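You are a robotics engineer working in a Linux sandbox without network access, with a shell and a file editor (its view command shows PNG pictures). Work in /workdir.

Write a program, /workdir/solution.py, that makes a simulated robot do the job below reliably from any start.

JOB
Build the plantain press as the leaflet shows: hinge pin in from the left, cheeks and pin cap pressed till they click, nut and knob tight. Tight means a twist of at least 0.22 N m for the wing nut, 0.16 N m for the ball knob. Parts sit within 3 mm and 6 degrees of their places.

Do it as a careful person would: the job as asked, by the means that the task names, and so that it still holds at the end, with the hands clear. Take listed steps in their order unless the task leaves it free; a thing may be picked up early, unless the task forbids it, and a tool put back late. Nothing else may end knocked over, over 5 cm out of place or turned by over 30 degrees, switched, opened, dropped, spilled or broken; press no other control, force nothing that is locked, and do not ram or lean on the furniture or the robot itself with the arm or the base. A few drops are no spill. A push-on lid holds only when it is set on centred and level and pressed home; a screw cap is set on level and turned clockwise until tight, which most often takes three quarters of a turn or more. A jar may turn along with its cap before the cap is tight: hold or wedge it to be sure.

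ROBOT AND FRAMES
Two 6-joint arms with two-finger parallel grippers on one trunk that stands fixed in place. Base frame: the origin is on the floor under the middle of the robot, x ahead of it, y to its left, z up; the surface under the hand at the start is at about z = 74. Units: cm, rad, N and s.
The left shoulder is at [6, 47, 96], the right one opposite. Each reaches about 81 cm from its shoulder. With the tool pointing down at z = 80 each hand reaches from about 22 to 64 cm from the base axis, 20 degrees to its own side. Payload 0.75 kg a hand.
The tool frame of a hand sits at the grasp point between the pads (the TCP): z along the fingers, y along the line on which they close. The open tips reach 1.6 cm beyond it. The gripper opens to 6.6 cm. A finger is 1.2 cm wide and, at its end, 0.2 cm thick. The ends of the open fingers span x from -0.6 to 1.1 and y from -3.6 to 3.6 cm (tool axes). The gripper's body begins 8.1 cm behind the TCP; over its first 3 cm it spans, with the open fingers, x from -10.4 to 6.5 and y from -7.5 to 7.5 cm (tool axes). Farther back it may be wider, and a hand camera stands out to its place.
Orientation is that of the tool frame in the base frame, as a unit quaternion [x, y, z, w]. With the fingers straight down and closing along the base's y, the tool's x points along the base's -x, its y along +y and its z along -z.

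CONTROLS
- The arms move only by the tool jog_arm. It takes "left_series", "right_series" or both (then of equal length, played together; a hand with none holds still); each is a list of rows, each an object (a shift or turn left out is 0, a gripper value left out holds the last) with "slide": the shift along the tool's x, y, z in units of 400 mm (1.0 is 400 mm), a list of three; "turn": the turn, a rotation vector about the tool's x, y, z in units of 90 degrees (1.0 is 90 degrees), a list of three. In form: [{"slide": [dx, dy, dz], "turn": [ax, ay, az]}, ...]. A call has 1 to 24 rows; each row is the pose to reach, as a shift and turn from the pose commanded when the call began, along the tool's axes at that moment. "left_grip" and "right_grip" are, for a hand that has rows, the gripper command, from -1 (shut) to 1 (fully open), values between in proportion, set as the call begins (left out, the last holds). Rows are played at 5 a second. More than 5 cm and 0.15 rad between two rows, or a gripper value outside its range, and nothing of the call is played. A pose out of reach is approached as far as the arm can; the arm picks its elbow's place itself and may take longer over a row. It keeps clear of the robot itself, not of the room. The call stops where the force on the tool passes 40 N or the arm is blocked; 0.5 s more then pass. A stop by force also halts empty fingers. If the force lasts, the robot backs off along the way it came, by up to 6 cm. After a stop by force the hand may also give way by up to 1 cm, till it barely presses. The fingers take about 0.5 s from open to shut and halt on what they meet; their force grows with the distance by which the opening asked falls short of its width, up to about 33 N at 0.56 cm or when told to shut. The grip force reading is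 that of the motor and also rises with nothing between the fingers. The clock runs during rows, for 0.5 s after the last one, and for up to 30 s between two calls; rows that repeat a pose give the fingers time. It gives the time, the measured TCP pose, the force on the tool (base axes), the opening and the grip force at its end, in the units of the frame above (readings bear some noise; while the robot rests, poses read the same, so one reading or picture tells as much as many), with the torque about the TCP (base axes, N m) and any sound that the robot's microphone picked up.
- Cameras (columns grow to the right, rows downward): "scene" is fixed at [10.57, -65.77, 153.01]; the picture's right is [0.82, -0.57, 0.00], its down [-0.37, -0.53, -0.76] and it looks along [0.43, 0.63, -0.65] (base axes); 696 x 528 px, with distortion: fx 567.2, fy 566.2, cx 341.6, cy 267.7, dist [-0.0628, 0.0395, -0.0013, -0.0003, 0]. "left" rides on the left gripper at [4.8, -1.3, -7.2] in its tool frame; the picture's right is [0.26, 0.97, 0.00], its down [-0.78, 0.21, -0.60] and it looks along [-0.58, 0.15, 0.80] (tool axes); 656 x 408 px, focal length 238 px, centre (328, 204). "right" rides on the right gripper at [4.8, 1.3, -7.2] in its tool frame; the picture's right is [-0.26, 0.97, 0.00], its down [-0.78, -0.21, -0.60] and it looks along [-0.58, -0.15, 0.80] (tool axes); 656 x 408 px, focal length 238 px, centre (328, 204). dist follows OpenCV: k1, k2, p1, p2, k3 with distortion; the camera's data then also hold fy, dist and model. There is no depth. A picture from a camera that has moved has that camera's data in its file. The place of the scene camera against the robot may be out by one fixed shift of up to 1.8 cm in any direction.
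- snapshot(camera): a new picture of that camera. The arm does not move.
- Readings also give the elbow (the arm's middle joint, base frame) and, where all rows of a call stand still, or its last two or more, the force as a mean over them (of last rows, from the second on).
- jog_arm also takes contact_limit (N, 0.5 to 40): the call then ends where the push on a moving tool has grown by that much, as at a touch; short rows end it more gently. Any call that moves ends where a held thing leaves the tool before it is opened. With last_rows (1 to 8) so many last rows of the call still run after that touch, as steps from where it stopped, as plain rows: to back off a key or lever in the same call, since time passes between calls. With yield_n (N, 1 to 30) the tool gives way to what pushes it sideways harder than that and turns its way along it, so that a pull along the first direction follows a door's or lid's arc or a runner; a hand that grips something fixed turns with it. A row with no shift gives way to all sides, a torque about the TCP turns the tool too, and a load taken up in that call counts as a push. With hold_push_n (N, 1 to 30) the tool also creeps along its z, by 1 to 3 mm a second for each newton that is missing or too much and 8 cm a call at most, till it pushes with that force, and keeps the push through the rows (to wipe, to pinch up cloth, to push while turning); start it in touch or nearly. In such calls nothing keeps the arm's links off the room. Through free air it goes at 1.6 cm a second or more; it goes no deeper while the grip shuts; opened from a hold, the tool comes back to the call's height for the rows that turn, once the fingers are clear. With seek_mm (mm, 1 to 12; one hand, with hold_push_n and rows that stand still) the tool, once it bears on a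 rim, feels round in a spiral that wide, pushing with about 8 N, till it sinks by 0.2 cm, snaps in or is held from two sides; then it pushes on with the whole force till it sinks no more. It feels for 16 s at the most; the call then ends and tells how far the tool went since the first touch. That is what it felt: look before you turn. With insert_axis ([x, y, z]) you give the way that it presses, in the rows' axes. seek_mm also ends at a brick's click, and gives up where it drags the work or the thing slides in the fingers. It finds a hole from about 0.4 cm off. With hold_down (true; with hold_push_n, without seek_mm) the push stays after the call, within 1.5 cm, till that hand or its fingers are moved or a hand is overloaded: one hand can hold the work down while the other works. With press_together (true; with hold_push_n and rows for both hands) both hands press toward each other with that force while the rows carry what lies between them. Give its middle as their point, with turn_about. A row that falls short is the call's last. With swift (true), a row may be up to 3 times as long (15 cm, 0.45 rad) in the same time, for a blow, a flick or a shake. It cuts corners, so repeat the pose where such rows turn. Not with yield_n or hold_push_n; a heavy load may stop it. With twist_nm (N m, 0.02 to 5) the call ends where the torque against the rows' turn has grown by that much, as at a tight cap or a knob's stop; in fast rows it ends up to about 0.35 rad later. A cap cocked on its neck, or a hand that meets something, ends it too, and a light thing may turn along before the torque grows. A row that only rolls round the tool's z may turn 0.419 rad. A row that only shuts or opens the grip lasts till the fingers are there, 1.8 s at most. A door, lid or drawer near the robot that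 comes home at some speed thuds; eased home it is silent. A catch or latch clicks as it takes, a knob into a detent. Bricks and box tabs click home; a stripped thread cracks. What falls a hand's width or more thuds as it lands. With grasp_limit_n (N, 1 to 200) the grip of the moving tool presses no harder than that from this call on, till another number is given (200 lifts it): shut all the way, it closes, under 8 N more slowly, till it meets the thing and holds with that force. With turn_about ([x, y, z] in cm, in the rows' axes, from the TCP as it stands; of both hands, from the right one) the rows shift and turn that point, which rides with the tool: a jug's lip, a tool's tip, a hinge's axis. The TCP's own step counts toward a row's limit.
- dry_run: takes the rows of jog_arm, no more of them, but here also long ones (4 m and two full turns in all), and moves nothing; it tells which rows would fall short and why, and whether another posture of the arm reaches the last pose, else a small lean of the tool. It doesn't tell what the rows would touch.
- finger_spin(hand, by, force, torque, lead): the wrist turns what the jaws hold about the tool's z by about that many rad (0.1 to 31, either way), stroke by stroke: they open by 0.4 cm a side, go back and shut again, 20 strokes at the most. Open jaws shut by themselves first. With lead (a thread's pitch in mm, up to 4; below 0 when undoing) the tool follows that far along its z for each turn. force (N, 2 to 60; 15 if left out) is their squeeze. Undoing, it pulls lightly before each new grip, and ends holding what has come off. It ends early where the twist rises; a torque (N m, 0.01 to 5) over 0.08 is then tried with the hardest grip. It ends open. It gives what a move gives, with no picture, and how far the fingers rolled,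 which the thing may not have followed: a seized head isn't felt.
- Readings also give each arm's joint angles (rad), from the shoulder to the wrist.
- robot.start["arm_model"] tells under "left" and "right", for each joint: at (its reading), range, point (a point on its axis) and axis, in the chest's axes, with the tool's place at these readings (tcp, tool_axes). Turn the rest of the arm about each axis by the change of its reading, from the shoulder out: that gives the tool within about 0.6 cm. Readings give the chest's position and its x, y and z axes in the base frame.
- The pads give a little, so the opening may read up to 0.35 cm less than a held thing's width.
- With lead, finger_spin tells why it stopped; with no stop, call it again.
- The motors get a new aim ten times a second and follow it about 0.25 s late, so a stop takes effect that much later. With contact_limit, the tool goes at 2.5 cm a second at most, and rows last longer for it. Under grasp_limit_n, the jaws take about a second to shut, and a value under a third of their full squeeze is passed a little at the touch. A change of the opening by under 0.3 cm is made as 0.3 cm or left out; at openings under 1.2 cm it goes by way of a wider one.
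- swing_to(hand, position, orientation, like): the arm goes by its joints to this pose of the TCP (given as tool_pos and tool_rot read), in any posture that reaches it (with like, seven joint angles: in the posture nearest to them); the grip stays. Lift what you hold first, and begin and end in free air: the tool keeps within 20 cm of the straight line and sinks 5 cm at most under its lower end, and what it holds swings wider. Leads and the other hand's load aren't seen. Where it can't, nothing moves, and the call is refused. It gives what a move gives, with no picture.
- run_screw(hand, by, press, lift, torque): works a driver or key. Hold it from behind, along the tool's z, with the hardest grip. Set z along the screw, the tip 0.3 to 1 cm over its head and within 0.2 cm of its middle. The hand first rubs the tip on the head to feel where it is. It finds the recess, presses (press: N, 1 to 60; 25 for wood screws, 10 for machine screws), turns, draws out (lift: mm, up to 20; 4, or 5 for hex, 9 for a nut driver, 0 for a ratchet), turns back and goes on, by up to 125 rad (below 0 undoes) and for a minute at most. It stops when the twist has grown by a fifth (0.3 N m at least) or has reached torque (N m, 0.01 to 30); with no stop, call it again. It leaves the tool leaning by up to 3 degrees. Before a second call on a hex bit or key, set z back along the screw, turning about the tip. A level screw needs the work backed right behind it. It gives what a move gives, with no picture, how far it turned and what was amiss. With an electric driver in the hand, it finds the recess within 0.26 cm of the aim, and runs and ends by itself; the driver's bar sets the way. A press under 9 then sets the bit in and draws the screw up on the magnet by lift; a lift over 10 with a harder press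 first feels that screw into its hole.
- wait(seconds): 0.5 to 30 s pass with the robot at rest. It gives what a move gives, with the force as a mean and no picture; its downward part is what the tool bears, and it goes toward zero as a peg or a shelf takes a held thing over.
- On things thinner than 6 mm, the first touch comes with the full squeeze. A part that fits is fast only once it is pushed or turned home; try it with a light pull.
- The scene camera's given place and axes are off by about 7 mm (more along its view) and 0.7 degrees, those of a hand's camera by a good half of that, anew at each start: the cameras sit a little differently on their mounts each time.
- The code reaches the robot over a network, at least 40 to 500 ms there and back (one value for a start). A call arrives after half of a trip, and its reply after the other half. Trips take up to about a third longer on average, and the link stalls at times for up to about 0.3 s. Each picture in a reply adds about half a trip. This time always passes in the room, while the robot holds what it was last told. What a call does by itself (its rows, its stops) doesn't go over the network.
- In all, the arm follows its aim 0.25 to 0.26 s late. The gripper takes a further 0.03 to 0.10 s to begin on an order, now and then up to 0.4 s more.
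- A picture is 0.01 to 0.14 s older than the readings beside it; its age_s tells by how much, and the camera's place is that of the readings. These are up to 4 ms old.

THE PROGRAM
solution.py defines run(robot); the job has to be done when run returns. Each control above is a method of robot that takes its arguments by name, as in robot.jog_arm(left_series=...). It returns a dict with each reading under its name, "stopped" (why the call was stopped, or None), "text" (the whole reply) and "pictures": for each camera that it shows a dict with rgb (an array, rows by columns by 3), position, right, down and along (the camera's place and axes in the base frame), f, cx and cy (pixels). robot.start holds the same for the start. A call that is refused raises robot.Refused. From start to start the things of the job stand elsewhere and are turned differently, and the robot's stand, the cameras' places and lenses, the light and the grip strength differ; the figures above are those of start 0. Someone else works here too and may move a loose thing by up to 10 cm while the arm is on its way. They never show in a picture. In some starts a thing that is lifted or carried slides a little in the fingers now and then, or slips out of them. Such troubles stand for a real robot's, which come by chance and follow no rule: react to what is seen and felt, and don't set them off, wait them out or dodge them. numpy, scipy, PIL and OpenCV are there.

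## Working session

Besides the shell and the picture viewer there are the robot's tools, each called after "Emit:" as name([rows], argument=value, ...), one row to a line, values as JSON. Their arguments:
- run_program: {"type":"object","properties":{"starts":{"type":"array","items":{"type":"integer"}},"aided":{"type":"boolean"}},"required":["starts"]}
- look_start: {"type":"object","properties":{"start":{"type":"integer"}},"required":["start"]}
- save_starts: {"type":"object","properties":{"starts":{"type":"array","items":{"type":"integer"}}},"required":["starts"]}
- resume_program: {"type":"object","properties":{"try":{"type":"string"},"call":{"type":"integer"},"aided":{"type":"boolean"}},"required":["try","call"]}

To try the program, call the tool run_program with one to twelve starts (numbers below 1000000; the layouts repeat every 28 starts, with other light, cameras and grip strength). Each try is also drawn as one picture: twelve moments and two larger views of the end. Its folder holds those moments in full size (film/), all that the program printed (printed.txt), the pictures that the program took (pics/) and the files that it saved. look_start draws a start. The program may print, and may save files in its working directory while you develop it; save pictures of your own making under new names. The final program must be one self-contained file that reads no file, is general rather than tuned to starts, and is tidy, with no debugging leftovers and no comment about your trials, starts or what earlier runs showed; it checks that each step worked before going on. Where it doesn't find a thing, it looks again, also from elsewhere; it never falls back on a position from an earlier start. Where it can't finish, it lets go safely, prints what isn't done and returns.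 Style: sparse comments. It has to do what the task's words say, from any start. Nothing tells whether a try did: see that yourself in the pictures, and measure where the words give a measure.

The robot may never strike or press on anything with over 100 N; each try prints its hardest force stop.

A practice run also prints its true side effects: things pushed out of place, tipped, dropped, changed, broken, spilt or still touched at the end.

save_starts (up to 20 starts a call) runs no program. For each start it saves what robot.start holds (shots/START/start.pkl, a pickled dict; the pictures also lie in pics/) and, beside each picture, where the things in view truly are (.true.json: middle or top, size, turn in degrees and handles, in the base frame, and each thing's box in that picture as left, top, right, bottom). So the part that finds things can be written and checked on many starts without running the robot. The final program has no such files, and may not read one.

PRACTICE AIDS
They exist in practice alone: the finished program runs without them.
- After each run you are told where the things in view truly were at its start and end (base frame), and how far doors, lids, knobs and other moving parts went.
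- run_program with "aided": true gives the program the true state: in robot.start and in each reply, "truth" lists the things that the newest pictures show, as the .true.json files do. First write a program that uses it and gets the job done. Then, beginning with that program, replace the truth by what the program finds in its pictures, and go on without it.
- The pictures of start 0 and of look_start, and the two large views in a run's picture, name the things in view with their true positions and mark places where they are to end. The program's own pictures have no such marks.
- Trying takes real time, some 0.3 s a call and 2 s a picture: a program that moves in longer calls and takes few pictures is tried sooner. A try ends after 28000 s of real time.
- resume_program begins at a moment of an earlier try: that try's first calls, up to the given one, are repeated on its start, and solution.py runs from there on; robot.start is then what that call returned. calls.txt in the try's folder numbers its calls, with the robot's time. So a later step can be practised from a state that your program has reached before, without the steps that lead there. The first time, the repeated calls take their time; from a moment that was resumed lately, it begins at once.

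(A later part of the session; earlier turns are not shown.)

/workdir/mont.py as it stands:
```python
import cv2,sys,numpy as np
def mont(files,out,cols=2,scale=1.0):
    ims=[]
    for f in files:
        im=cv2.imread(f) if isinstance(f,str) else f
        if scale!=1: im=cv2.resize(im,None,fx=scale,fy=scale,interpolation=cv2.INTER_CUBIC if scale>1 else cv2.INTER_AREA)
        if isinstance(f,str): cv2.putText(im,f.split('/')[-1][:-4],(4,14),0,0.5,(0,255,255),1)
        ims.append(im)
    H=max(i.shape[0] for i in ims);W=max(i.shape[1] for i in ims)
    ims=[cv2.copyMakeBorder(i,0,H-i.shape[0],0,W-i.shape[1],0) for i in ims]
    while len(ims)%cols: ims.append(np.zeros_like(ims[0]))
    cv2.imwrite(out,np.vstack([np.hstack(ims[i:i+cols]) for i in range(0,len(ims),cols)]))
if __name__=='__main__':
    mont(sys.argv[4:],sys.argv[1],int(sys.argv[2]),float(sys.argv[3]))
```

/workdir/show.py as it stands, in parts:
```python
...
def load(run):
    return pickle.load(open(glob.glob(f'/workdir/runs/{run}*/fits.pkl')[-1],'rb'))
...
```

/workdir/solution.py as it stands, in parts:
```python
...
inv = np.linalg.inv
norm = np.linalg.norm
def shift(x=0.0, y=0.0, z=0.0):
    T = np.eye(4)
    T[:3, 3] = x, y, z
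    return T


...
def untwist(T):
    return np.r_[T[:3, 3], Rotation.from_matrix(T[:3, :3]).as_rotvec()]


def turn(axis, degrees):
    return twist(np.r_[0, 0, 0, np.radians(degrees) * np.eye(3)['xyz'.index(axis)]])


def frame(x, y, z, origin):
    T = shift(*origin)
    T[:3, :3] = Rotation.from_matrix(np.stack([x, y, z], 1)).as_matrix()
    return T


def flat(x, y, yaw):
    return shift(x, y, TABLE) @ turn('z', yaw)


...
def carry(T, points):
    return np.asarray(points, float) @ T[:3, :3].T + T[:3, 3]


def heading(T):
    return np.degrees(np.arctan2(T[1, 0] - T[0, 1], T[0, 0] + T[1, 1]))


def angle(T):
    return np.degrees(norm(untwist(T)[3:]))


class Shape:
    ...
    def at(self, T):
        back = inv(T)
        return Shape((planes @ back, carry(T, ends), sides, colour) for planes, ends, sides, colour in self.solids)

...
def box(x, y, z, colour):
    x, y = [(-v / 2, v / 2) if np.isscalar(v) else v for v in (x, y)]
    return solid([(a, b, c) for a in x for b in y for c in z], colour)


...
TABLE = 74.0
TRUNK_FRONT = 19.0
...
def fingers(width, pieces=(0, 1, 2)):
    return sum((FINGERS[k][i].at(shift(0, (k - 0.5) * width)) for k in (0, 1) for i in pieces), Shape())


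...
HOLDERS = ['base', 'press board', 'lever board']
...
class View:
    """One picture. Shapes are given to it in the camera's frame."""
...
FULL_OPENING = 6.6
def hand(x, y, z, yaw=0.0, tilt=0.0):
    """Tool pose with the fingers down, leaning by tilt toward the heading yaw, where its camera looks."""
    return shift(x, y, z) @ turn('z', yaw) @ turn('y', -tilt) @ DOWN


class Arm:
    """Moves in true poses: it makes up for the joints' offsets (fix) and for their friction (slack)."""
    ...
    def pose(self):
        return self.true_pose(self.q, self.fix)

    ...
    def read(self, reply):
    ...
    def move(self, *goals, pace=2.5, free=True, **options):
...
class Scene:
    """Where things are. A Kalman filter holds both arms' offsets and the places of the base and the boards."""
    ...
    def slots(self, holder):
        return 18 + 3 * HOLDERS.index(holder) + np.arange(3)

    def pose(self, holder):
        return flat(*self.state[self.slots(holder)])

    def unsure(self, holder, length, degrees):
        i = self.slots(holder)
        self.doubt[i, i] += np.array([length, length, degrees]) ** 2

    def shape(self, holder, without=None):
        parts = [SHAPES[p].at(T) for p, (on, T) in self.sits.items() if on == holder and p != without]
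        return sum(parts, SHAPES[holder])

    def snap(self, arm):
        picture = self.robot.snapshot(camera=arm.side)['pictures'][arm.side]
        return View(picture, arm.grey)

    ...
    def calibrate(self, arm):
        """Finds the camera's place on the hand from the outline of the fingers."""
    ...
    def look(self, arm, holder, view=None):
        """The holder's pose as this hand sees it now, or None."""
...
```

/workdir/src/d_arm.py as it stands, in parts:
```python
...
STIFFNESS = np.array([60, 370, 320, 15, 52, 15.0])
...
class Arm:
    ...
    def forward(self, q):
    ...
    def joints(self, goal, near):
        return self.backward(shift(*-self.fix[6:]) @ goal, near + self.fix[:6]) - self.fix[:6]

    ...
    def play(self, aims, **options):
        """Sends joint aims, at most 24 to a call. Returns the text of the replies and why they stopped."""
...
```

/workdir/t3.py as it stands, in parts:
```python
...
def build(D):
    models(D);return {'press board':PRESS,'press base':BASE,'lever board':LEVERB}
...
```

```bash
cd /workdir; ls runs runs/008_start0; cat runs/008_start0/printed.txt; cat show.py; cat dev.py; cat tr.py
```

```text
runs:
003_start2
004_start0
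005_start0
006_start11
006_start18
006_start19
006_start8
007_start0
008_start0

runs/008_start0:
calls.txt
film
film.png
fits.pkl
pics
printed.txt
solution.py
[9 10s v3] left [  4.94  -1.74  -8.03 -31.38 -23.85  72.75] [ 0.05 -0.13  5.03]
[12 15s v4] press board [52.71 36.16 74.06  0.    0.04  3.62]
[12 15s v4] base [59.5  11.36 73.98 -0.01  0.07  5.14]
[12 15s v4] [-0.   -0.   -0.    0.   -0.04  0.   -0.04  0.01 -0.02  0.    0.    0.    0.    0.    0.    0.    0.    0.   59.53 11.36  5.14 52.77 36.17  3.62  0.    0.    0.  ]
[17 24s v6] right [  4.69   1.05  -7.09 -25.88 -33.49 100.78] [ 0.03 -0.11  5.33]
[20 28s v7] lever board [47.88 -9.66 74.02 -0.02 -0.03  0.37]
[20 28s v7] base [55.   12.47 73.81 -0.14  0.18  7.62]
[20 28s v7] [-0.   -0.   -0.    0.   -0.04 -0.02 -0.03  0.06 -0.02  0.   -0.   -0.    0.01  0.02 -0.04  0.03 -0.04  0.06 55.09 12.56  7.65 52.98 36.14  2.28 47.38 -9.58  2.4 ]
[21 33s v7] miss [ 0.04 -0.03  0.05 -0.28 -0.1   0.23]
[22 33s v8] [59.14 11.28 74.05 -0.02  0.04  3.86] [-0.    0.   -0.01  0.   -0.04 -0.02 -0.03  0.06  0.03]
[23 36s v8] miss [-0.11  0.03 -0.01  0.05  0.19  0.28]
[24 36s v9] [59.26 11.19 74.03 -0.03 -0.01  3.17] [-0.    0.   -0.01  0.01 -0.05 -0.03 -0.03  0.06  0.07]
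[27 42s v9] [-0.06  0.08  0.03] [-0.05  0.03  0.03] [ 0.17 -0.13  0.3 ] [5.04 8.69 3.92 1.45 2.21 3.68]
[30 47s v9] [0.07 0.02 0.57] [ 0.08 -0.21  0.35] [-0.09 -0.03  0.05] [ 5.05 12.55  4.77  4.84  0.57  6.18]
[33 52s v9] [ 0.06  0.28 -0.35] [-0.08  0.05 -0.16] [-0.05  0.1  -0.09] [ 5.77 13.83  4.53  2.8   0.5   5.1 ]
[36 56s v9] [-0.01 -0.08 -0.16] [ 0.09 -0.12  0.2 ] [-0.05  0.04  0.04] [ 5.38 14.66  5.74  3.08  0.5   5.75]
[39 61s v9] [ 0.15 -0.02  0.16] [-0.05  0.12  0.08] [ 0.07 -0.02 -0.06] [ 5.34 13.47  5.07  3.53  0.62  3.82]
[42 66s v9] [-0.15 -0.02 -0.  ] [-0.1   0.05  0.03] [ 0.11 -0.09 -0.  ] [ 5.4  14.23  6.43  3.08  1.36  4.19]
[45 71s v9] [ 0.14 -0.03 -0.17] [-0.05  0.05 -0.02] [ 0.04 -0.03 -0.03] [ 5.55 14.98  6.3   2.33  2.23  4.15]
[48 76s v9] [-0.09  0.02  0.02] [-0.04  0.07  0.03] [-0.02  0.08  0.02] [ 5.55 14.96  7.12  2.94  5.36  3.52]
[51 80s v9] [ 0.06  0.09 -0.24] [0.01 0.01 0.05] [ 0.06 -0.02  0.14] [ 6.12 15.58  5.87  1.44  3.07  3.3 ]
[54 85s v9] [ 0.06 -0.17  0.15] [-0.05 -0.04  0.06] [-0.07  0.06  0.  ] [ 6.38 15.9   6.14  0.8   4.55  3.58]
[57 90s v9] [-0.    0.08 -0.08] [ 0.07 -0.12  0.2 ] [ 0.04 -0.15  0.06] [ 6.07 15.66  4.82  1.29  2.27  3.91]
[60 95s v9] [-0.09  0.14 -0.03] [-0.01 -0.07 -0.04] [-0.1   0.03 -0.1 ] [ 6.07 15.54  4.31  2.01  0.5   3.49]
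[66 103s v10] [ 0.04 -0.02  0.14  0.46 -0.09  0.09]
[71 110s v11] [ 0.1  -0.05  0.1   0.04  0.04  0.03]
[72 113s v11] [ 0.14  0.1   0.16 -0.24  0.16  0.32] [-2.5  1.8 -0.2]
[73 113s v12] [ 0.1   0.04  0.18 -0.14  0.08  0.23]
[74 116s v12] 3.71 [ 4.52 -3.31  0.11]
[75 116s v13] [-0.05  0.01  0.19  0.09 -0.12 -0.18]
[76 120s v13] ROBOT jog_arm ['stopped in row 12 (left hand): the held thing left the tool; the commanded pose is now the measured one']
[76 120s v13] 0.0 [-1.4  1.3  0.2] [-0.02 -0.06 -0.07]
[77 120s v14] [59.48 13.47 74.04 -0.01  0.01  7.1 ] [ 6.07 -2.02 -4.01  2.53 -1.25  3.75]
[78 125s v14] 0.0 [ 4.6 -1.3  4.4] [ 0.1  -0.05  0.03]
Traceback (most recent call last):
  File "solution.py", line 654, in run
    try: main(Spy(robot))
         ~~~~^^^^^^^^^^^^
  File "solution.py", line 689, in main
    B=S.look(L,'base');note(dg(B),dg(inv(G)@inv(B)@L.pose))
                            ~~^^^
  File "solution.py", line 639, in dg
    v = untwist(T); return np.r_[v[:3], np.degrees(v[3:])]
  File "solution.py", line 27, in untwist
    return np.r_[T[:3, 3], Rotation.from_matrix(T[:3, :3]).as_rotvec()]
                 ~^^^^^^^
TypeError: 'NoneType' object is not subscriptable
exec(open('/workdir/dev.py').read())
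def load(run):
    return pickle.load(open(glob.glob(f'/workdir/runs/{run}*/fits.pkl')[-1],'rb'))
def view(f):
    v=View(dict(rgb=cv2.imdecode(f['rgb'],1),f=237.6,cx=328.,cy=204.,right=[1,0,0],down=[0,1,0],along=[0,0,1],position=[0,0,0]),f['grey']);return v
if __name__=='__main__':
    F=load(sys.argv[1]);s=float(sys.argv[2]);crop=eval(sys.argv[3]);ims=[]
    for k in sys.argv[4:]:
        f=F[int(k)];v=view(f);last={}
        for t in f['fits']: last[len(t[0]),t[0][0][3]]=t
        im=overlay(v,[(Shape(t[0]).at(t[5]),Shape(t[3])) for t in last.values()],s,crop,.8)
        cv2.putText(im,f"{k} "+' '.join('%.2f'%t[6] for t in f['fits']),(3,14),0,.5,(0,0,255),1);ims.append(im)
    mont(ims,'/workdir/v/a.png',max(1,min(len(ims),int(1400//ims[0].shape[1]))))
import glob,pickle,json,os,sys
for f in sorted(glob.glob('/workdir/src/[a-y]_*.py')): exec(compile(open(f).read(),f,'exec'))
from mont import mont
np.set_printoptions(precision=2,suppress=True,linewidth=170)
def overlay(v,items,s=2,crop=None,gamma=1.0):
    im=(255*(v.rgb[...,::-1]/255.)**gamma).astype(np.uint8)
    im=cv2.resize(im,None,fx=s,fy=s,interpolation=cv2.INTER_CUBIC)
    for k,(shape,others) in enumerate(items):
        P,n,c=v.edges(shape,others,5/s)
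        for u in v.pixels(P): cv2.circle(im,(int((u[0]+.5)*s),int((u[1]+.5)*s)),1 if s>3 else 0,[(255,255,0),(255,0,255),(0,255,255)][k%3],-1)
    if crop is not None: im=im[max(0,int(crop[1]*s)):int(crop[3]*s),max(0,int(crop[0]*s)):int(crop[2]*s)]
    return im
def tool_pose(r,h):
    T=shift(*r[h+'_tool_pos']);T[:3,:3]=Rotation.from_quat(r[h+'_tool_rot']).as_matrix();return T
def true_pose(t): return shift(t['centre'][0],t['centre'][1],74)@turn('z',t['yaw']+90)
import json,pickle,numpy as np
def truth(i):
    T={}
    for c in ['scene','left','right']:
        for t in json.load(open(f'shots/{i}/pics/000_{c}.true.json'))['things']:
            k=t['name']
            l=T.setdefault(k,[])
            if not any(np.allclose(u['centre'],t['centre']) for u in l): l.append(t)
    return T
if __name__=='__main__':
    for i in range(28):
        T=truth(i); d=pickle.load(open(f'shots/{i}/start.pkl','rb'))
        print(i,*[(k[:7],T[k][0]['centre'],T[k][0]['yaw']) for k in ['press base','press board','lever board'] if k in T],d['left_tool_pos'],d['right_tool_pos'],d['chest position'][2])
    for board,names in [('press board',['lever stop','cup mould','punch','hinge pin','hinge cheek']),('lever board',['press lever','thick washer','pin cap','wing nut','ball knob'])]:
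        for n in names:
            A=[]
            for i in range(28):
                T=truth(i)
                if board not in T: continue
                b=T[board][0]; a=np.radians(b['yaw']+90); R=np.array([[np.cos(a),-np.sin(a)],[np.sin(a),np.cos(a)]])
                for t in T.get(n,[]):
                    p=R.T@(np.array(t['centre'][:2])-b['centre'][:2])
                    A.append([*p,t['centre'][2]-b['foot_top_z'][0],t['yaw']-b['yaw'],*t['size'],t['foot_top_z'][0]-b['foot_top_z'][0],t['foot_top_z'][1]-b['foot_top_z'][0]])
            A=np.array(A); 
            if n=='hinge cheek':
                for B in (A[A[:,1]>5],A[A[:,1]<5]): print(n,B.mean(0).round(2),B.std(0).round(2))
            else: print(n,A.mean(0).round(2),A.std(0).round(2))
    print(set(k for i in range(28) for k in truth(i)))
```

View /workdir/start0/pics/000_scene.png

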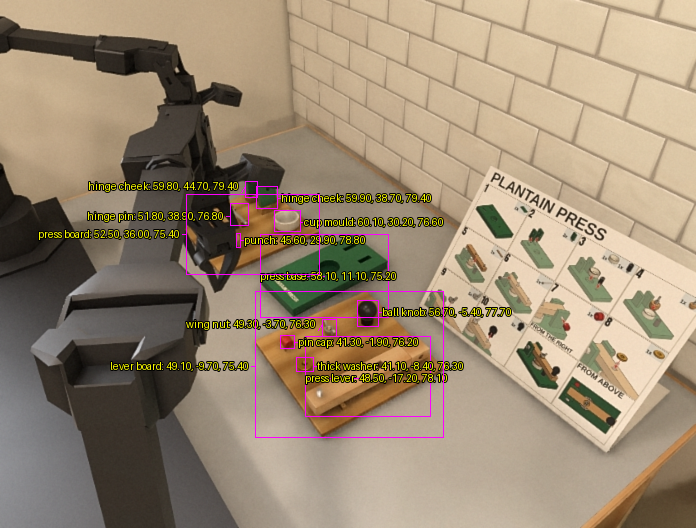

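```bash
cd /workdir; ls -lt v | head -40; cat runs/008_start0/calls.txt | tail -12
```

```text
total 10664
-rw-r--r-- 1 agent agent  177259 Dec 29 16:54 a.png
-rw-r--r-- 1 agent agent 1969071 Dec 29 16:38 b.png
-rw-r--r-- 1 agent agent 1343980 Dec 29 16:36 d.png
-rw-r--r-- 1 agent agent 2446275 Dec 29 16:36 c.png
-rw-r--r-- 1 agent agent 1541159 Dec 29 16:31 leaf.png
-rw-r--r-- 1 agent agent 3425470 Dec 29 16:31 m.png
68 107.0 s jog_arm
69 108.6 s jog_arm
70 110.2 s jog_arm
71 110.5 s snapshot
72 113.1 s jog_arm
73 113.3 s snapshot
74 115.5 s jog_arm
75 115.8 s snapshot
76 119.9 s jog_arm
77 120.2 s snapshot
78 124.8 s jog_arm
79 125.0 s snapshot
```

View /workdir/runs/008_start0/film.png

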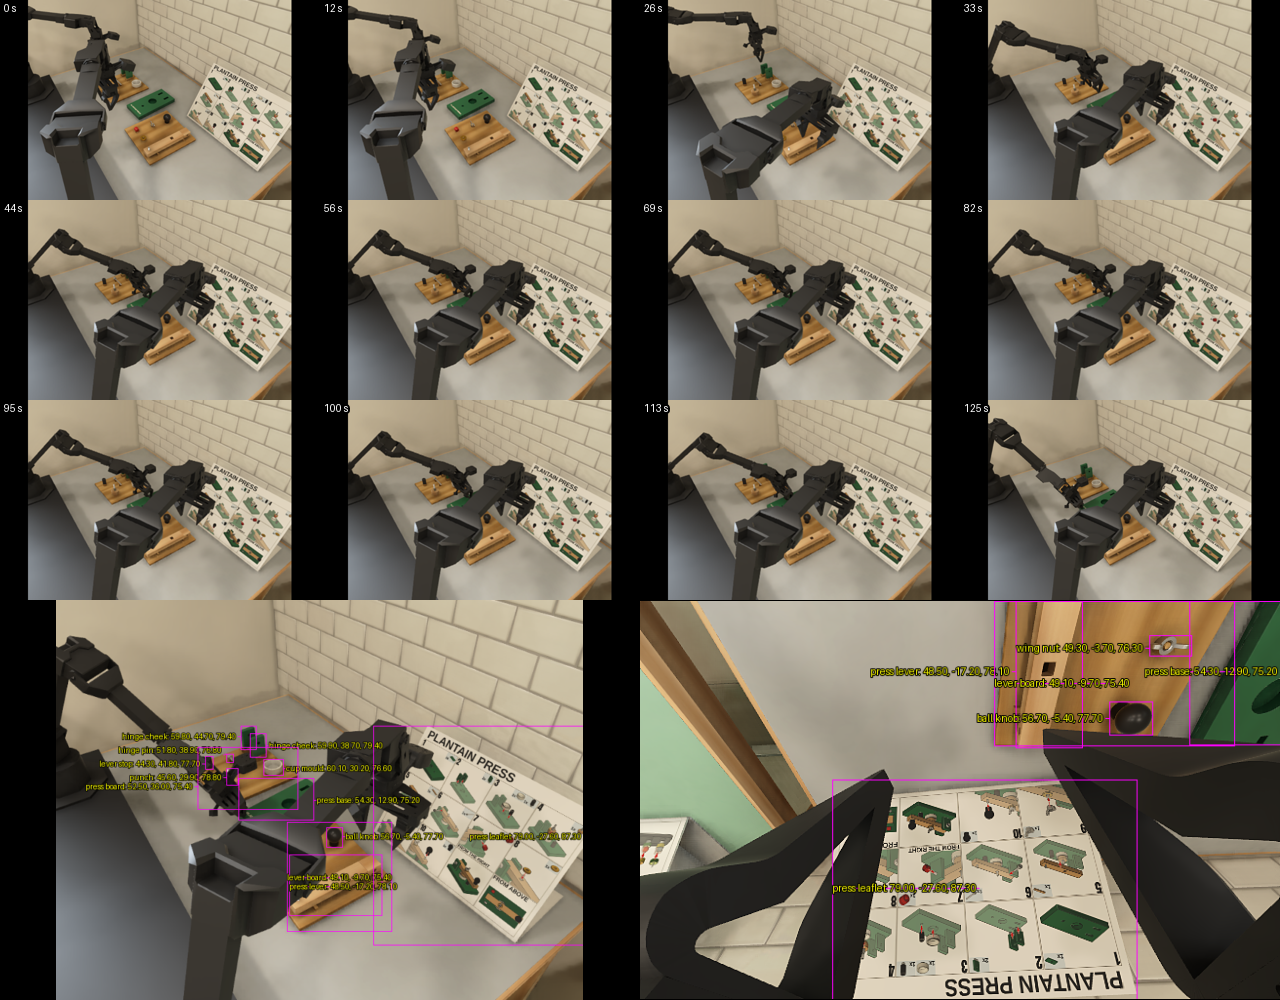

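View /workdir/v/leaf.png

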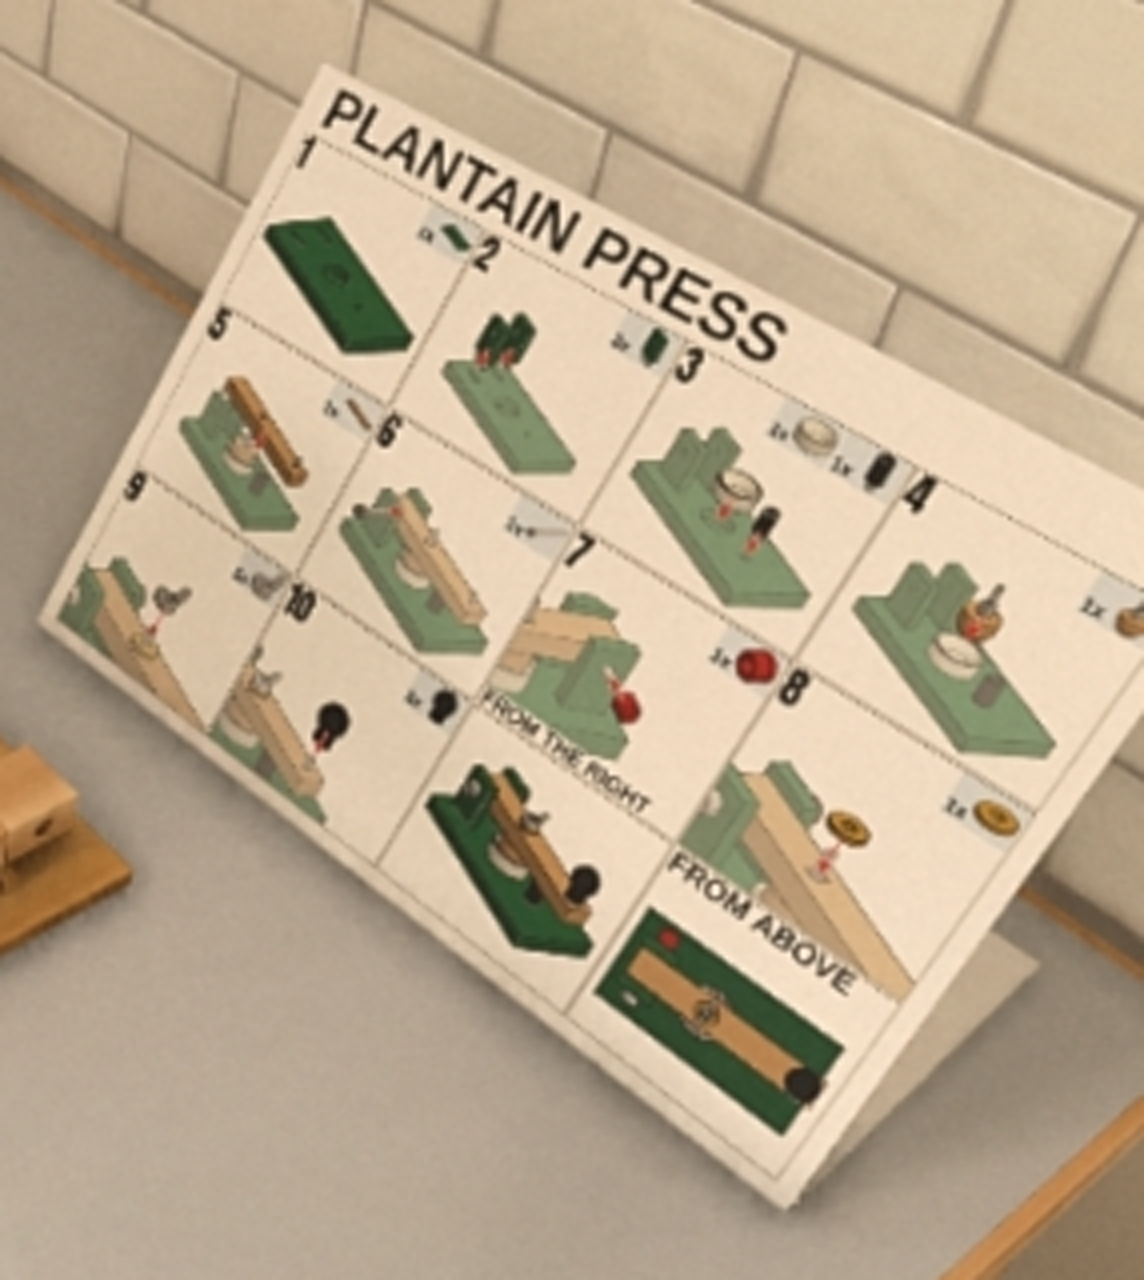

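```bash
cd /workdir; cat > src/f_plan.py <<'EOF'


PINCH = np.array([0.3, 0.0, 0.8])
REACH = 59.3
SAFE_HEIGHT = TABLE + 19


def outline(shape, count=5):
    ends = np.concatenate([s[1] for s in shape.solids])
    return np.concatenate([ends[:, 0] + s * (ends[:, 1] - ends[:, 0]) for s in np.linspace(0, 1, count)])


def gripper(arm, width):
    """Points on the outside of the hand, in the tool's frame."""
    body = box((-3, 3), 15, (-11, -8.1), 'black') + box((-10.4, 3), 5, (-18, -8.6), 'black')
    camera = box(3.2, 3.2, (-2.8, 0.1), 'black').at(arm.mount)
    return np.r_[outline(fingers(width, (0,)), 8), outline(fingers(width, (2,)) + camera, 3), outline(body)]


def distance(points, shape):
    """Roughly how far the points stay from the shape, 3 cm at most."""
    return min([(points @ s[0][:, :3].T + s[0][:, 3]).max(1).min() for s in shape.solids] + [3.0])


def pulled_in(arm, goal):
    toward = (arm.points[1] - carry(goal, [0, 0, -20])) * [1, 1, 0]
    while arm.stretch(goal) > REACH - 0.5:
        goal = shift(*0.3 * toward / norm(toward)) @ goal
    return goal


def raised(arm, pose):
    return pulled_in(arm, shift(z=max(SAFE_HEIGHT - pose[2, 3], 0)) @ pose)


def strain(arm, goal, points, obstacles):
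    """How awkward it is to come down to this pose and to leave it upward."""
    stretch = max(arm.stretch(goal), arm.stretch(shift(z=3.5) @ goal))
    if stretch > REACH:
        return 100 + stretch
    points = carry(goal, points)
    room = min(distance(np.r_[points, points + [0, 0, 2], points + [0, 0, 5]], obstacles),
               points[:, 2].min() - TABLE + 0.5)
    outward = goal[:2, 3] - arm.points[1, :2]
    aside = np.degrees(abs(np.angle(complex(*-goal[:2, 0]) / complex(*outward))))
    return (0.25 * max(stretch - 55, 0) ** 2 + 6 * max(1.2 - room, 0) ** 2 + 30 * max(0.2 - room, 0)
            + (aside / 70) ** 2 + max(aside - 130, 0))


def grip_pose(point, yaw=0.0, tilt=0.0, roll=0.0):
    return shift(*point) @ turn('z', yaw) @ turn('x', roll) @ hand(0, 0, 0, 0, tilt) @ shift(*-PINCH)
EOF
cat > dbg.py <<'EOF'

# ---- development hooks ----
import pickle, time, traceback, base64, zlib
np.set_printoptions(precision=2, suppress=True, linewidth=170)
FITS, CLOCK, NSNAP, LOG = [], [0, 0], [0], []
_fit, _snap, _play = View.fit, Scene.snap, Arm.play
def fit_(self, shape, prior, spread, others, reach, start=None, step=4):
    r = _fit(self, shape, prior, spread, others, reach, start, step)
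    if shape.solids[0][3] != 'finger':
        self.fits.append((shape.solids, prior, spread, others.solids, reach, r[0], r[1]))
        self.fits[:] = self.fits[-6:]
    return r
def snap_(self, arm):
    v = _snap(self, arm); v.fits = []
    FITS.append(dict(call=CLOCK[0], side=arm.side, rgb=v.rgb, grey=v.grey, fits=v.fits, mount=arm.mount, width=arm.width, pose=arm.pose, held=arm.held))
    return v
def play_(self, aims, **o):
    q = self.q.copy(); r = _play(self, aims, **o)
    LOG.append(dict(side=self.side, call=CLOCK[0], clock=CLOCK[1], q0=q, aims=np.array(aims), q=self.q.copy(), held=self.held, o=o, stopped=r[1], force=self.force, slack=self.slack.copy()))
    return r
View.fit, Scene.snap, Arm.play = fit_, snap_, play_
def note(*a):
    print(f'[{CLOCK[0]} {CLOCK[1]:.0f}s v{len(FITS)-1}]', *[round(float(x), 2) if isinstance(x, (float, np.floating)) else x for x in a], flush=True)
def dg(T):
    if T is None: return None
    v = untwist(T); return np.r_[v[:3], np.degrees(v[3:])]
class Spy:
    def __init__(s, r): s.r = r; s.start = r.start; s.Refused = r.Refused; s.last = r.start
    def __getattr__(s, n):
        def f(**k):
            out = getattr(s.r, n)(**k); CLOCK[0] += 1; CLOCK[1] = out.get('clock', CLOCK[1])
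            if 'clock' in out: s.last = out
            extra = [l for l in out['text'].split('\n') if l and not l.startswith(('clock', 'left_', 'right_', 'chest', 'left joints', 'right joints', 'taken', 'stops so far'))]
            if extra: note('ROBOT', n, extra)
            return out
        return f
def checkpoint(S, name):
    d = {k: v for k, v in S.__dict__.items() if k not in ('robot', 'left', 'right')}
    arms = [{k: v for k, v in a.__dict__.items() if k != 'robot'} for a in (S.left, S.right)]
    pickle.dump((CLOCK[0], d, arms), open(f'ck_{name.replace(" ", "_")}.pkl', 'wb')); note('checkpoint', name)
def restore(robot, cls):
    CLOCK[0], d, arms = pickle.loads(zlib.decompress(base64.b64decode(CHECKPOINT)))
    S = cls.__new__(cls); S.__dict__.update(d); S.robot = robot
    S.left, S.right = Arm.__new__(Arm), Arm.__new__(Arm)
    for a, d in zip((S.left, S.right), arms): a.__dict__.update(d); a.robot = robot
    S.left.fix, S.right.fix = S.state[:9], S.state[9:18]
    return S
def dump():
    for f in FITS: f['rgb'] = cv2.imencode('.png', f['rgb'])[1] if f['rgb'].ndim == 3 else f['rgb']
    pickle.dump(FITS, open('fits.pkl', 'wb')); pickle.dump(LOG, open('log.pkl', 'wb'))
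def run(robot):
    try: main(Spy(robot))
    except Exception: traceback.print_exc(file=__import__('sys').stdout)
    finally: dump()
EOF
cat > build.sh <<'EOF'
#!/bin/bash
# usage: build.sh [main file [run checkpoint]]   (no argument: final program)
cd /workdir
if [ -n "$1" ]; then
  cat src/[a-y]_*.py dbg.py $1 > solution.py
  if [ -n "$2" ]; then python3 - "$2" "$3" <<'P'
import sys,glob,pickle,zlib,base64
f=glob.glob(f'/workdir/runs/{sys.argv[1]}*/ck_{sys.argv[2]}.pkl')[-1];b=open(f,'rb').read()
open('/workdir/solution.py','a').write('\nCHECKPOINT = %r\n'%base64.b64encode(zlib.compress(b)).decode())
print(f.split('/')[-2],'call',pickle.loads(b)[0])
P
  else echo 'CHECKPOINT = None' >> solution.py; fi
else cat src/[a-y]_*.py | grep -v '^ *\(note\|checkpoint\)(' > solution.py; fi
python3 -m py_compile solution.py
EOF
cat > src/g_job.py <<'EOF'


def footprint_gap(place, others):
    base = np.c_[outline(box(24, 12, (0.5, 0.6), 'green'), 13)[:, :2], np.full(13 * 12, 0.5)]
    return distance(carry(flat(*place), base), others)


class Job(Scene):
    def park(self, arm):
        s = 1 if arm is self.left else -1
        arm.move(raised(arm, arm.pose), hand(34, 38 * s, 98, -15 * s))

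    def travel(self, arm, goal):
        arm.move(raised(arm, arm.pose), raised(arm, goal), goal)

    def survey(self):
        for arm, s, board in ((self.left, 1, 'press board'), (self.right, -1, 'lever board')):
            arm.move(hand(40, s * 30, 98, -s * 10, -5))
            self.calibrate(arm)
            arm.grip(FULL_OPENING)
            arm.move(hand(50, s * 27, 100, -s * 15, 5))
            view = self.snap(arm)
            for holder in (board, 'base'):
                T = self.look(arm, holder, view)
                note(holder, dg(T))
            self.park(arm)

    def drag_route(self):
        """Places for the base, between the boards, up to one that both hands reach."""
        others = box((0, TRUNK_FRONT), 60, (TABLE, TABLE + 9), 'black')
        for board in HOLDERS[1:]:
            others += box(25, 24, (-9, 9), 'oak').at(self.pose(board))
        route = [self.state[self.slots('base')].copy()]
        for x in np.linspace(route[0][0], 34.5, int(abs(route[0][0] - 34.5) / 8) + 2)[1:]:
            def cost(place):
                gaps = [footprint_gap(route[-1] + s * (place - route[-1]), others) for s in (0.33, 0.67, 1)]
                return (sum(3 * max(1.8 - g, 0) ** 2 for g in gaps) + 0.15 * abs(place[1] - 6)
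                        + ((place[2] - 5) / 25) ** 2 + ((place[2] - route[-1][2]) / 25) ** 2)
            route.append(min((np.array([x, route[-1][1] + dy, route[-1][2] + turned]) for dy in np.arange(-4, 4.1, 0.5)
                              for turned in range(-12, 13, 4)), key=cost))
        return route[1:]

    def draw_base_near(self):
        arm = self.left
        B = self.pose('base')
        for tilt in range(10, 45, 3):
            grip = shift(1, 4.15, 1.45) @ turn('x', -11) @ hand(0, 0, 0, 0, tilt) @ shift(-0.7, 0, -1.55)
            if arm.stretch(shift(z=3) @ B @ grip) < REACH - 0.7:
                break
        note('tilt', tilt)
        arm.grip(5.2)
        self.travel(arm, pulled_in(arm, shift(z=11) @ B @ grip))
        for height in (4, 1.6):
            B = self.look(arm, 'base')
            arm.move(shift(z=height) @ B @ grip, pace=1.0)
        B = self.look(arm, 'base')
        arm.move(shift(z=-0.25) @ B @ grip, pace=0.3, free=False)
        note(dg(inv(B) @ arm.pose @ inv(grip)), arm.force)
        arm.grip(0, 6)
        note(arm.width, dg(inv(B) @ arm.pose @ inv(grip)), arm.force)
        for place in self.drag_route():
            arm.move(shift(z=-0.2) @ flat(*place) @ grip, pace=1.0, free=False)
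            seen = arm.pose @ inv(grip)
            self.state[self.slots('base')] = *seen[:2, 3], heading(seen)
            self.unsure('base', 1, 4)
            B = self.look(arm, 'base')
            note(place, arm.width, arm.force, dg(B), dg(inv(B) @ arm.pose @ inv(grip)))
        arm.grip(5.2)
        arm.move(shift(z=10) @ arm.pose)
        note(dg(self.look(arm, 'base')))
EOF
cat > m2.py <<'EOF'
def main(robot):
    S=Job(robot);S.survey();checkpoint(S,'survey')
    S.draw_base_near();checkpoint(S,'drag')
EOF
./build.sh m2.py
```

```text
(no output)
```

Emit:
run_program(starts=[0])

```text
start 0: the program ran to its end; ended at 70 s after 38 calls; force stops 0; side effects: none; picture: runs/009_start0/film.png
truly, at the start (base frame, cm): press base middle [58.1, 11.1, 75.2], turned -87.0 degrees; lever stop middle [44.3, 41.8, 77.7], turned -89.0 degrees; cup mould middle [60.1, 30.2, 76.6], turned -89.0 degrees; punch middle [45.6, 29.9, 78.8], turned -89.0 degrees; press lever middle [48.5, -17.2, 78.1], turned -92.0 degrees; hinge pin middle [51.8, 38.9, 76.8], turned 1.0 degrees; thick washer middle [41.1, -8.4, 76.3], turned -92.0 degrees; hinge cheek middle [59.8, 44.7, 79.4], turned -89.0 degrees; hinge cheek middle [59.9, 38.7, 79.4], turned -89.0 degrees; pin cap middle [41.3, -1.9, 76.2], turned -2.0 degrees; wing nut middle [49.3, -3.7, 76.3], turned -92.0 degrees; ball knob middle [56.7, -5.4, 77.7], turned -92.0 degrees; press board middle [52.5, 36.0, 75.4], turned -89.0 degrees; lever board middle [49.1, -9.7, 75.4], turned -92.0 degrees
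truly, at the end (base frame, cm): press base middle [56.2, 12.0, 75.2], turned -85.0 degrees; cup mould middle [60.1, 30.2, 76.6], turned -89.0 degrees; punch middle [45.6, 29.9, 78.8], turned -89.0 degrees; press lever middle [48.5, -17.2, 78.1], turned -92.0 degrees; hinge pin middle [51.8, 38.9, 76.8], turned 1.0 degrees; thick washer middle [41.1, -8.4, 76.3], turned -92.0 degrees; hinge cheek middle [59.8, 44.7, 79.4], turned -89.0 degrees; hinge cheek middle [59.9, 38.7, 79.4], turned -89.0 degrees; pin cap middle [41.3, -1.9, 76.2], turned -2.0 degrees; wing nut middle [49.3, -3.7, 76.3], turned -92.0 degrees; ball knob middle [56.7, -5.4, 77.7], turned -92.0 degrees; press board middle [52.5, 36.0, 75.4], turned -89.0 degrees; lever board middle [49.1, -9.7, 75.4], turned -92.0 degrees
[12 15s v4] press board [52.59 36.23 74.06  0.    0.04  3.53]
[12 15s v4] base [59.42 11.4  73.96  0.    0.11  5.16]
[21 32s v7] lever board [47.86 -9.7  74.02 -0.02 -0.03  0.46]
[21 32s v7] base [54.89 12.36 73.84 -0.12  0.16  7.66]
[22 37s v7] checkpoint survey
[22 37s v7] tilt 10
[31 55s v10] [-0.11 -0.04 -0.18  0.18  0.12 -0.25] [-6.6  3.8  0.8]
[32 57s v10] 3.91 [-0.05 -0.08 -0.18  0.29 -0.1  -0.23] [ 0.61 -0.52  2.35]
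[33 61s v10] ROBOT jog_arm ['stopped in row 11 (left hand): the held thing left the tool; the commanded pose is now the measured one']
[34 61s v11] [53.05 10.64  2.96] 0.0 [-1.5  1.6  2. ] [  59.39   12.14   73.98   -0.22    0.2  -174.44] [  4.44  -0.24   1.11   3.02  -0.77 179.25]
[36 65s v12] [46.87 10.64  2.96] 0.0 [ 7.  -0.7  7.9] [57.46 11.91 74.   -0.01  0.26  5.24] [-8.69  0.13  1.18 -1.38 -2.61 -0.95]
Traceback (most recent call last):
ValueError: not enough values to unpack (expected 2, got 0)

During handling of the above exception, another exception occurred:

Traceback (most recent call last):
  File "solution.py", line 791, in run
    try: main(Spy(robot))
         ~~~~^^^^^^^^^^^^
  File "solution.py", line 796, in main
    S.draw_base_near();checkpoint(S,'drag')
    ~~~~~~~~~~~~~~~~^^
  File "solution.py", line 736, in draw_base_near
    note(place, arm.width, arm.force, dg(B), dg(inv(B) @ arm.pose @ inv(grip)))
                                                ~~~^^^
numpy.linalg.LinAlgError: 0-dimensional array given. Array must be at least two-dimensional
```

```bash
cd /workdir; cat > m2.py <<'EOF'
def main(robot):
    self=restore(robot,Job);arm=self.left
    B = self.pose('base')
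    grip = shift(1, 4.15, 1.45) @ turn('x', -11) @ hand(0, 0, 0, 0, 10) @ shift(-0.7, 0, -1.55)
    arm.grip(5.2)
    self.travel(arm, pulled_in(arm, shift(z=11) @ B @ grip))
    for height in (4, 1.6):
        B = self.look(arm, 'base')
        arm.move(shift(z=height) @ B @ grip, pace=1.0)
    B = self.look(arm, 'base')
    arm.move(shift(z=-0.25) @ B @ grip, pace=0.3, free=False)
    arm.grip(0, 6)
    B0=B = self.look(arm, 'base')
    note(arm.width, dg(inv(B) @ arm.pose @ inv(grip)), arm.force)
    checkpoint(self,'gripped')
    q0=arm.q.copy()
    for k in range(1,11):
        g=shift(-.6*k,0,-.3)@B0@grip
        q=arm.joints(g,arm.q);way=np.sign(q-q0)
        arm.play(np.array([q+arm.slack[:,0]+way*arm.slack[:,1]]*3))
        dq=q-arm.q;J=arm.forward(arm.q)[1]
        F=np.linalg.lstsq(J.T[:,:3]/100,STIFFNESS*dq,rcond=None)[0]
        B=self.look(arm,'base')
        note(k,arm.width,'dq',dq*1000,'F',F,arm.force,'base',dg(inv(B0)@B)[[0,1,5]],'grip',dg(inv(B)@arm.pose@inv(grip)))
        if arm.width<1:break
EOF
./build.sh m2.py 009 survey
```

```text
009_start0 call 22
```

Emit:
resume_program(try="009_start0", call=22)

```text
start 0: the program ran to its end; ended at 76 s after 31 calls; force stops 0; side effects: press base is still touched; picture: runs/010_start0/film.png
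truly, at the start (base frame, cm): press base middle [58.1, 11.1, 75.2], turned -87.0 degrees; lever stop middle [44.3, 41.8, 77.7], turned -89.0 degrees; cup mould middle [60.1, 30.2, 76.6], turned -89.0 degrees; punch middle [45.6, 29.9, 78.8], turned -89.0 degrees; press lever middle [48.5, -17.2, 78.1], turned -92.0 degrees; hinge pin middle [51.8, 38.9, 76.8], turned 1.0 degrees; thick washer middle [41.1, -8.4, 76.3], turned -92.0 degrees; hinge cheek middle [59.8, 44.7, 79.4], turned -89.0 degrees; hinge cheek middle [59.9, 38.7, 79.4], turned -89.0 degrees; pin cap middle [41.3, -1.9, 76.2], turned -2.0 degrees; wing nut middle [49.3, -3.7, 76.3], turned -92.0 degrees; ball knob middle [56.7, -5.4, 77.7], turned -92.0 degrees; press board middle [52.5, 36.0, 75.4], turned -89.0 degrees; lever board middle [49.1, -9.7, 75.4], turned -92.0 degrees
truly, at the end (base frame, cm): press base middle [55.2, 12.4, 75.2], turned -83.0 degrees; lever stop middle [44.3, 41.8, 77.7], turned -89.0 degrees; cup mould middle [60.1, 30.2, 76.6], turned -89.0 degrees; punch middle [45.6, 29.9, 78.8], turned -89.0 degrees; press lever middle [48.5, -17.2, 78.1], turned -92.0 degrees; hinge pin middle [51.8, 38.9, 76.8], turned 1.0 degrees; thick washer middle [41.1, -8.4, 76.3], turned -92.0 degrees; hinge cheek middle [59.8, 44.7, 79.4], turned -89.0 degrees; hinge cheek middle [59.9, 38.7, 79.4], turned -89.0 degrees; pin cap middle [41.3, -1.9, 76.2], turned -2.0 degrees; ball knob middle [56.7, -5.4, 77.7], turned -92.0 degrees; press board middle [52.5, 36.0, 75.4], turned -89.0 degrees; lever board middle [49.1, -9.7, 75.4], turned -92.0 degrees
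[33 57s v3] 3.91 [ 0.07 -0.06 -0.14  0.14 -0.35 -0.27] [-2.52  1.64  2.5 ]
[33 57s v3] checkpoint gripped
[35 59s v4] 1 3.91 dq [ 2.09 -2.25  8.52  6.99 16.98  2.76] F [-9.19  5.09  3.9 ] [13.69 -6.9   1.94] base [-0.04  0.03  0.04] grip [ 0.1  -0.07 -0.11 -0.32 -1.27 -0.17]
[37 61s v5] 2 3.91 dq [ 6.55 -6.05 14.21  8.09 28.52 -0.54] F [-16.63   8.95   8.3 ] [20.6  -9.73  0.18] base [-0.13  0.11  0.29] grip [ 0.1  -0.08 -0.06 -0.78 -1.89  0.08]
[39 62s v6] 3 3.91 dq [11.86 -6.59 16.6   5.03 30.27 -2.11] F [-18.9    9.75   9.26] [ 21.66 -10.21   0.06] base [-0.36  0.29  0.69] grip [ 0.02 -0.08  0.02 -1.12 -1.93  0.15]
[41 64s v7] 4 3.91 dq [16.07 -5.44 17.08  2.65 29.62 -3.35] F [-18.65   9.19   8.52] [21.66 -9.82 -0.12] base [-0.66  0.45  1.17] grip [-0.1  -0.08  0.12 -1.28 -1.93 -0.02]
[43 66s v8] 5 3.88 dq [18.32 -1.96 12.83  3.84 32.48 -7.45] F [-14.38   6.44   5.48] [21.83 -9.11 -2.55] base [-0.98  0.58  1.84] grip [-0.27 -0.06  0.22 -1.38 -1.93 -0.34]
[45 68s v9] 6 3.88 dq [23.12 -4.8  19.41  1.81 31.2  -3.74] F [-20.24   9.41   8.66] [21.63 -8.8  -2.71] base [-1.19  0.75  2.32] grip [-0.37 -0.06  0.29 -1.56 -2.13 -0.67]
[47 70s v10] 7 3.84 dq [26.63 -2.12 16.89  1.83 35.61 -4.74] F [-17.77   7.57   6.52] [21.7  -8.44 -2.11] base [-1.45  0.88  2.92] grip [-0.53 -0.04  0.38 -1.66 -2.21 -1.04]
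[49 72s v11] 8 3.81 dq [29.59  1.93 12.59 -0.83 36.75 -4.33] F [-13.     4.42   2.76] [21.34 -8.26 -1.64] base [-1.84  1.    3.13] grip [-0.67 -0.03  0.49 -1.8  -2.25 -1.07]
[51 74s v12] 9 3.81 dq [33.77 -2.28 21.89 -0.02 29.15 -8.36] F [-20.63   8.54   7.2 ] [21.59 -7.67 -1.57] base [-2.18  1.2   3.4 ] grip [-0.69 -0.03  0.53 -1.77 -2.16 -0.89]
[53 76s v13] 10 3.81 dq [37.95  0.3  18.16 -1.36 33.06 -9.29] F [-17.37   6.1    4.8 ] [21.49 -7.13 -1.24] base [-2.63  1.36  3.57] grip [-0.69 -0.03  0.57 -1.89 -2.23 -0.78]
```

```bash
cd /workdir; sed -i 's/force=self.force, slack/force=self.force, moment=self.moment, J=self.forward(self.q)[1], slack/' dbg.py
cat > m2.py <<'EOF'
def main(robot):
    self=restore(robot,Job);arm=self.left
    rng=np.random.default_rng(1);q0=arm.q.copy()
    for k in range(24):
        d=rng.uniform(-1,1,6)*[.04,.008,.012,.04,.025,.08]+[0,.006,0,0,0,0]*np.array(0)
        arm.play(np.array([q0+arm.slack[:,0]+d]*4))
    print(robot.last['text'])
EOF
./build.sh m2.py 010 gripped
```

```text
010_start0 call 33
```

Emit:
resume_program(try="010_start0", call=33)

```text
start 0: the program ran to its end; ended at 93 s after 23 calls; force stops 0; side effects: press base is still touched; picture: runs/011_start0/film.png
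truly, at the start (base frame, cm): press base middle [58.1, 11.1, 75.2], turned -87.0 degrees; lever stop middle [44.3, 41.8, 77.7], turned -89.0 degrees; cup mould middle [60.1, 30.2, 76.6], turned -89.0 degrees; punch middle [45.6, 29.9, 78.8], turned -89.0 degrees; press lever middle [48.5, -17.2, 78.1], turned -92.0 degrees; hinge pin middle [51.8, 38.9, 76.8], turned 1.0 degrees; thick washer middle [41.1, -8.4, 76.3], turned -92.0 degrees; hinge cheek middle [59.8, 44.7, 79.4], turned -89.0 degrees; hinge cheek middle [59.9, 38.7, 79.4], turned -89.0 degrees; pin cap middle [41.3, -1.9, 76.2], turned -2.0 degrees; wing nut middle [49.3, -3.7, 76.3], turned -92.0 degrees; ball knob middle [56.7, -5.4, 77.7], turned -92.0 degrees; press board middle [52.5, 36.0, 75.4], turned -89.0 degrees; lever board middle [49.1, -9.7, 75.4], turned -92.0 degrees
truly, at the end (base frame, cm): press base middle [58.1, 11.1, 75.2], turned -87.0 degrees; lever stop middle [44.3, 41.8, 77.7], turned -89.0 degrees; cup mould middle [60.1, 30.2, 76.6], turned -89.0 degrees; punch middle [45.6, 29.9, 78.8], turned -89.0 degrees; press lever middle [48.5, -17.2, 78.1], turned -92.0 degrees; hinge pin middle [51.8, 38.9, 76.8], turned 1.0 degrees; thick washer middle [41.1, -8.4, 76.3], turned -92.0 degrees; hinge cheek middle [59.8, 44.7, 79.4], turned -89.0 degrees; hinge cheek middle [59.9, 38.7, 79.4], turned -89.0 degrees; pin cap middle [41.3, -1.9, 76.2], turned -2.0 degrees; ball knob middle [56.7, -5.4, 77.7], turned -92.0 degrees; press board middle [52.5, 36.0, 75.4], turned -89.0 degrees; lever board middle [49.1, -9.7, 75.4], turned -92.0 degrees
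Traceback (most recent call last):
  File "solution.py", line 791, in run
    try: main(Spy(robot))
         ~~~~^^^^^^^^^^^^
  File "solution.py", line 799, in main
    arm.play(np.array([q0+arm.slack[:,0]+d]*4))
    ~~~~~~~~^^^^^^^^^^^^^^^^^^^^^^^^^^^^^^^^^^^
  File "solution.py", line 757, in play_
    q = self.q.copy(); r = _play(self, aims, **o)
                           ~~~~~^^^^^^^^^^^^^^^^^
  File "solution.py", line 454, in play
    reply = self.robot.jog_arm(**{self.side + '_series': rows}, **options)
  File "solution.py", line 770, in f
    out = getattr(s.r, n)(**k); CLOCK[0] += 1; CLOCK[1] = out.get('clock', CLOCK[1])
Refused: row 1 steps farther than a row can; nothing moved
```

```bash
cd /workdir; cat > k2.py <<'EOF'
import pickle,numpy as np,sys
np.set_printoptions(precision=2,suppress=True,linewidth=170)
L=pickle.load(open('runs/011_start0/log.pkl','rb'))
D=np.array([l['aims'][-1]-l['q'] for l in L])
T=np.array([-(l['J'][:3].T@l['force']/100+l['J'][3:].T@l['moment']) for l in L])
for j in range(6):
    A=np.c_[D[:,j],np.ones(len(D))];c,res=np.linalg.lstsq(A,T[:,j],rcond=None)[:2]
    print(j,c,np.std(A@c-T[:,j]),np.std(T[:,j]))
for d,t,l in zip(D[:10],T,L): print(d*1000,t,l['force'],l['moment'])
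EOF
python3 k2.py
```

```text
0 [76.3   0.14] 0.3503240769721947 1.6231377170309587
1 [156.68   3.54] 1.7240714919011377 1.8995074488897015
2 [71.24 -1.61] 1.7188671673820075 1.7723256864302421
3 [42.94  0.09] 0.22689797844294166 0.5290422944512645
4 [55.36  0.58] 0.9539062728841716 1.1438436515339143
5 [27.81  0.07] 0.1666763752059721 0.49668180390399475
[  5.42  -2.51  10.34  20.18 -27.17   3.89] [ 0.45 -0.2  -3.16  0.93 -3.23  0.28] [-13.48   9.01   5.17] [ 0.72 -0.07 -0.18]
[ 14.35 -11.01  24.38   2.59 -11.22  -5.77] [ 0.83  0.85 -0.22  0.17 -0.62 -0.17] [-2.65  2.75  2.52] [ 0.04 -0.01  0.18]
[-16.53  -8.51  24.62   5.45 -46.01  -6.71] [-0.68  1.07 -1.85  0.28 -2.63 -0.12] [-11.11   4.8    6.33] [0.79 0.17 0.21]
[-28.86 -13.93  29.35  -2.65 -26.83  39.17] [-2.33  2.93  0.78  0.07 -0.57  1.01] [-5.21  0.51  5.91] [ 0.09 -0.28 -0.98]
[ 26.07  -4.47  21.25  18.06 -40.64  19.78] [ 2.39  3.87  0.41  1.38 -1.76  0.62] [-3.75  7.72  9.66] [ 0.74  0.44 -0.57]
[ -2.31 -15.96  25.82  31.33 -22.93  14.61] [ 0.5   0.07 -0.1   1.26 -0.33  0.85] [1.21 1.64 0.65] [ 0.82 -0.02 -0.75]
[-42.26 -12.35  28.15 -21.19 -25.27   8.5 ] [-3.63 -0.78 -2.58 -0.88 -2.3   0.18] [-13.22   1.25   2.46] [-0.01 -0.03 -0.18]
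[  2.96 -15.39  34.74  13.68 -30.7   -0.06] [0.41 4.2  2.64 0.43 0.54 0.26] [ 3.29 -0.72  6.32] [ 0.4   0.15 -0.23]
[-26.04  -7.53  31.77  11.84 -45.95  19.53] [-1.67  2.11 -1.3   0.64 -2.57  0.89] [-11.37   5.     7.88] [ 0.8  0.  -0.8]
[-18.12 -16.36  29.37   2.97  -7.61  -6.9 ] [-1.18  1.79  1.93 -0.22  1.09 -0.01] [ 3.91 -4.58  1.22] [ 0.23 -0.07  0.05]
```

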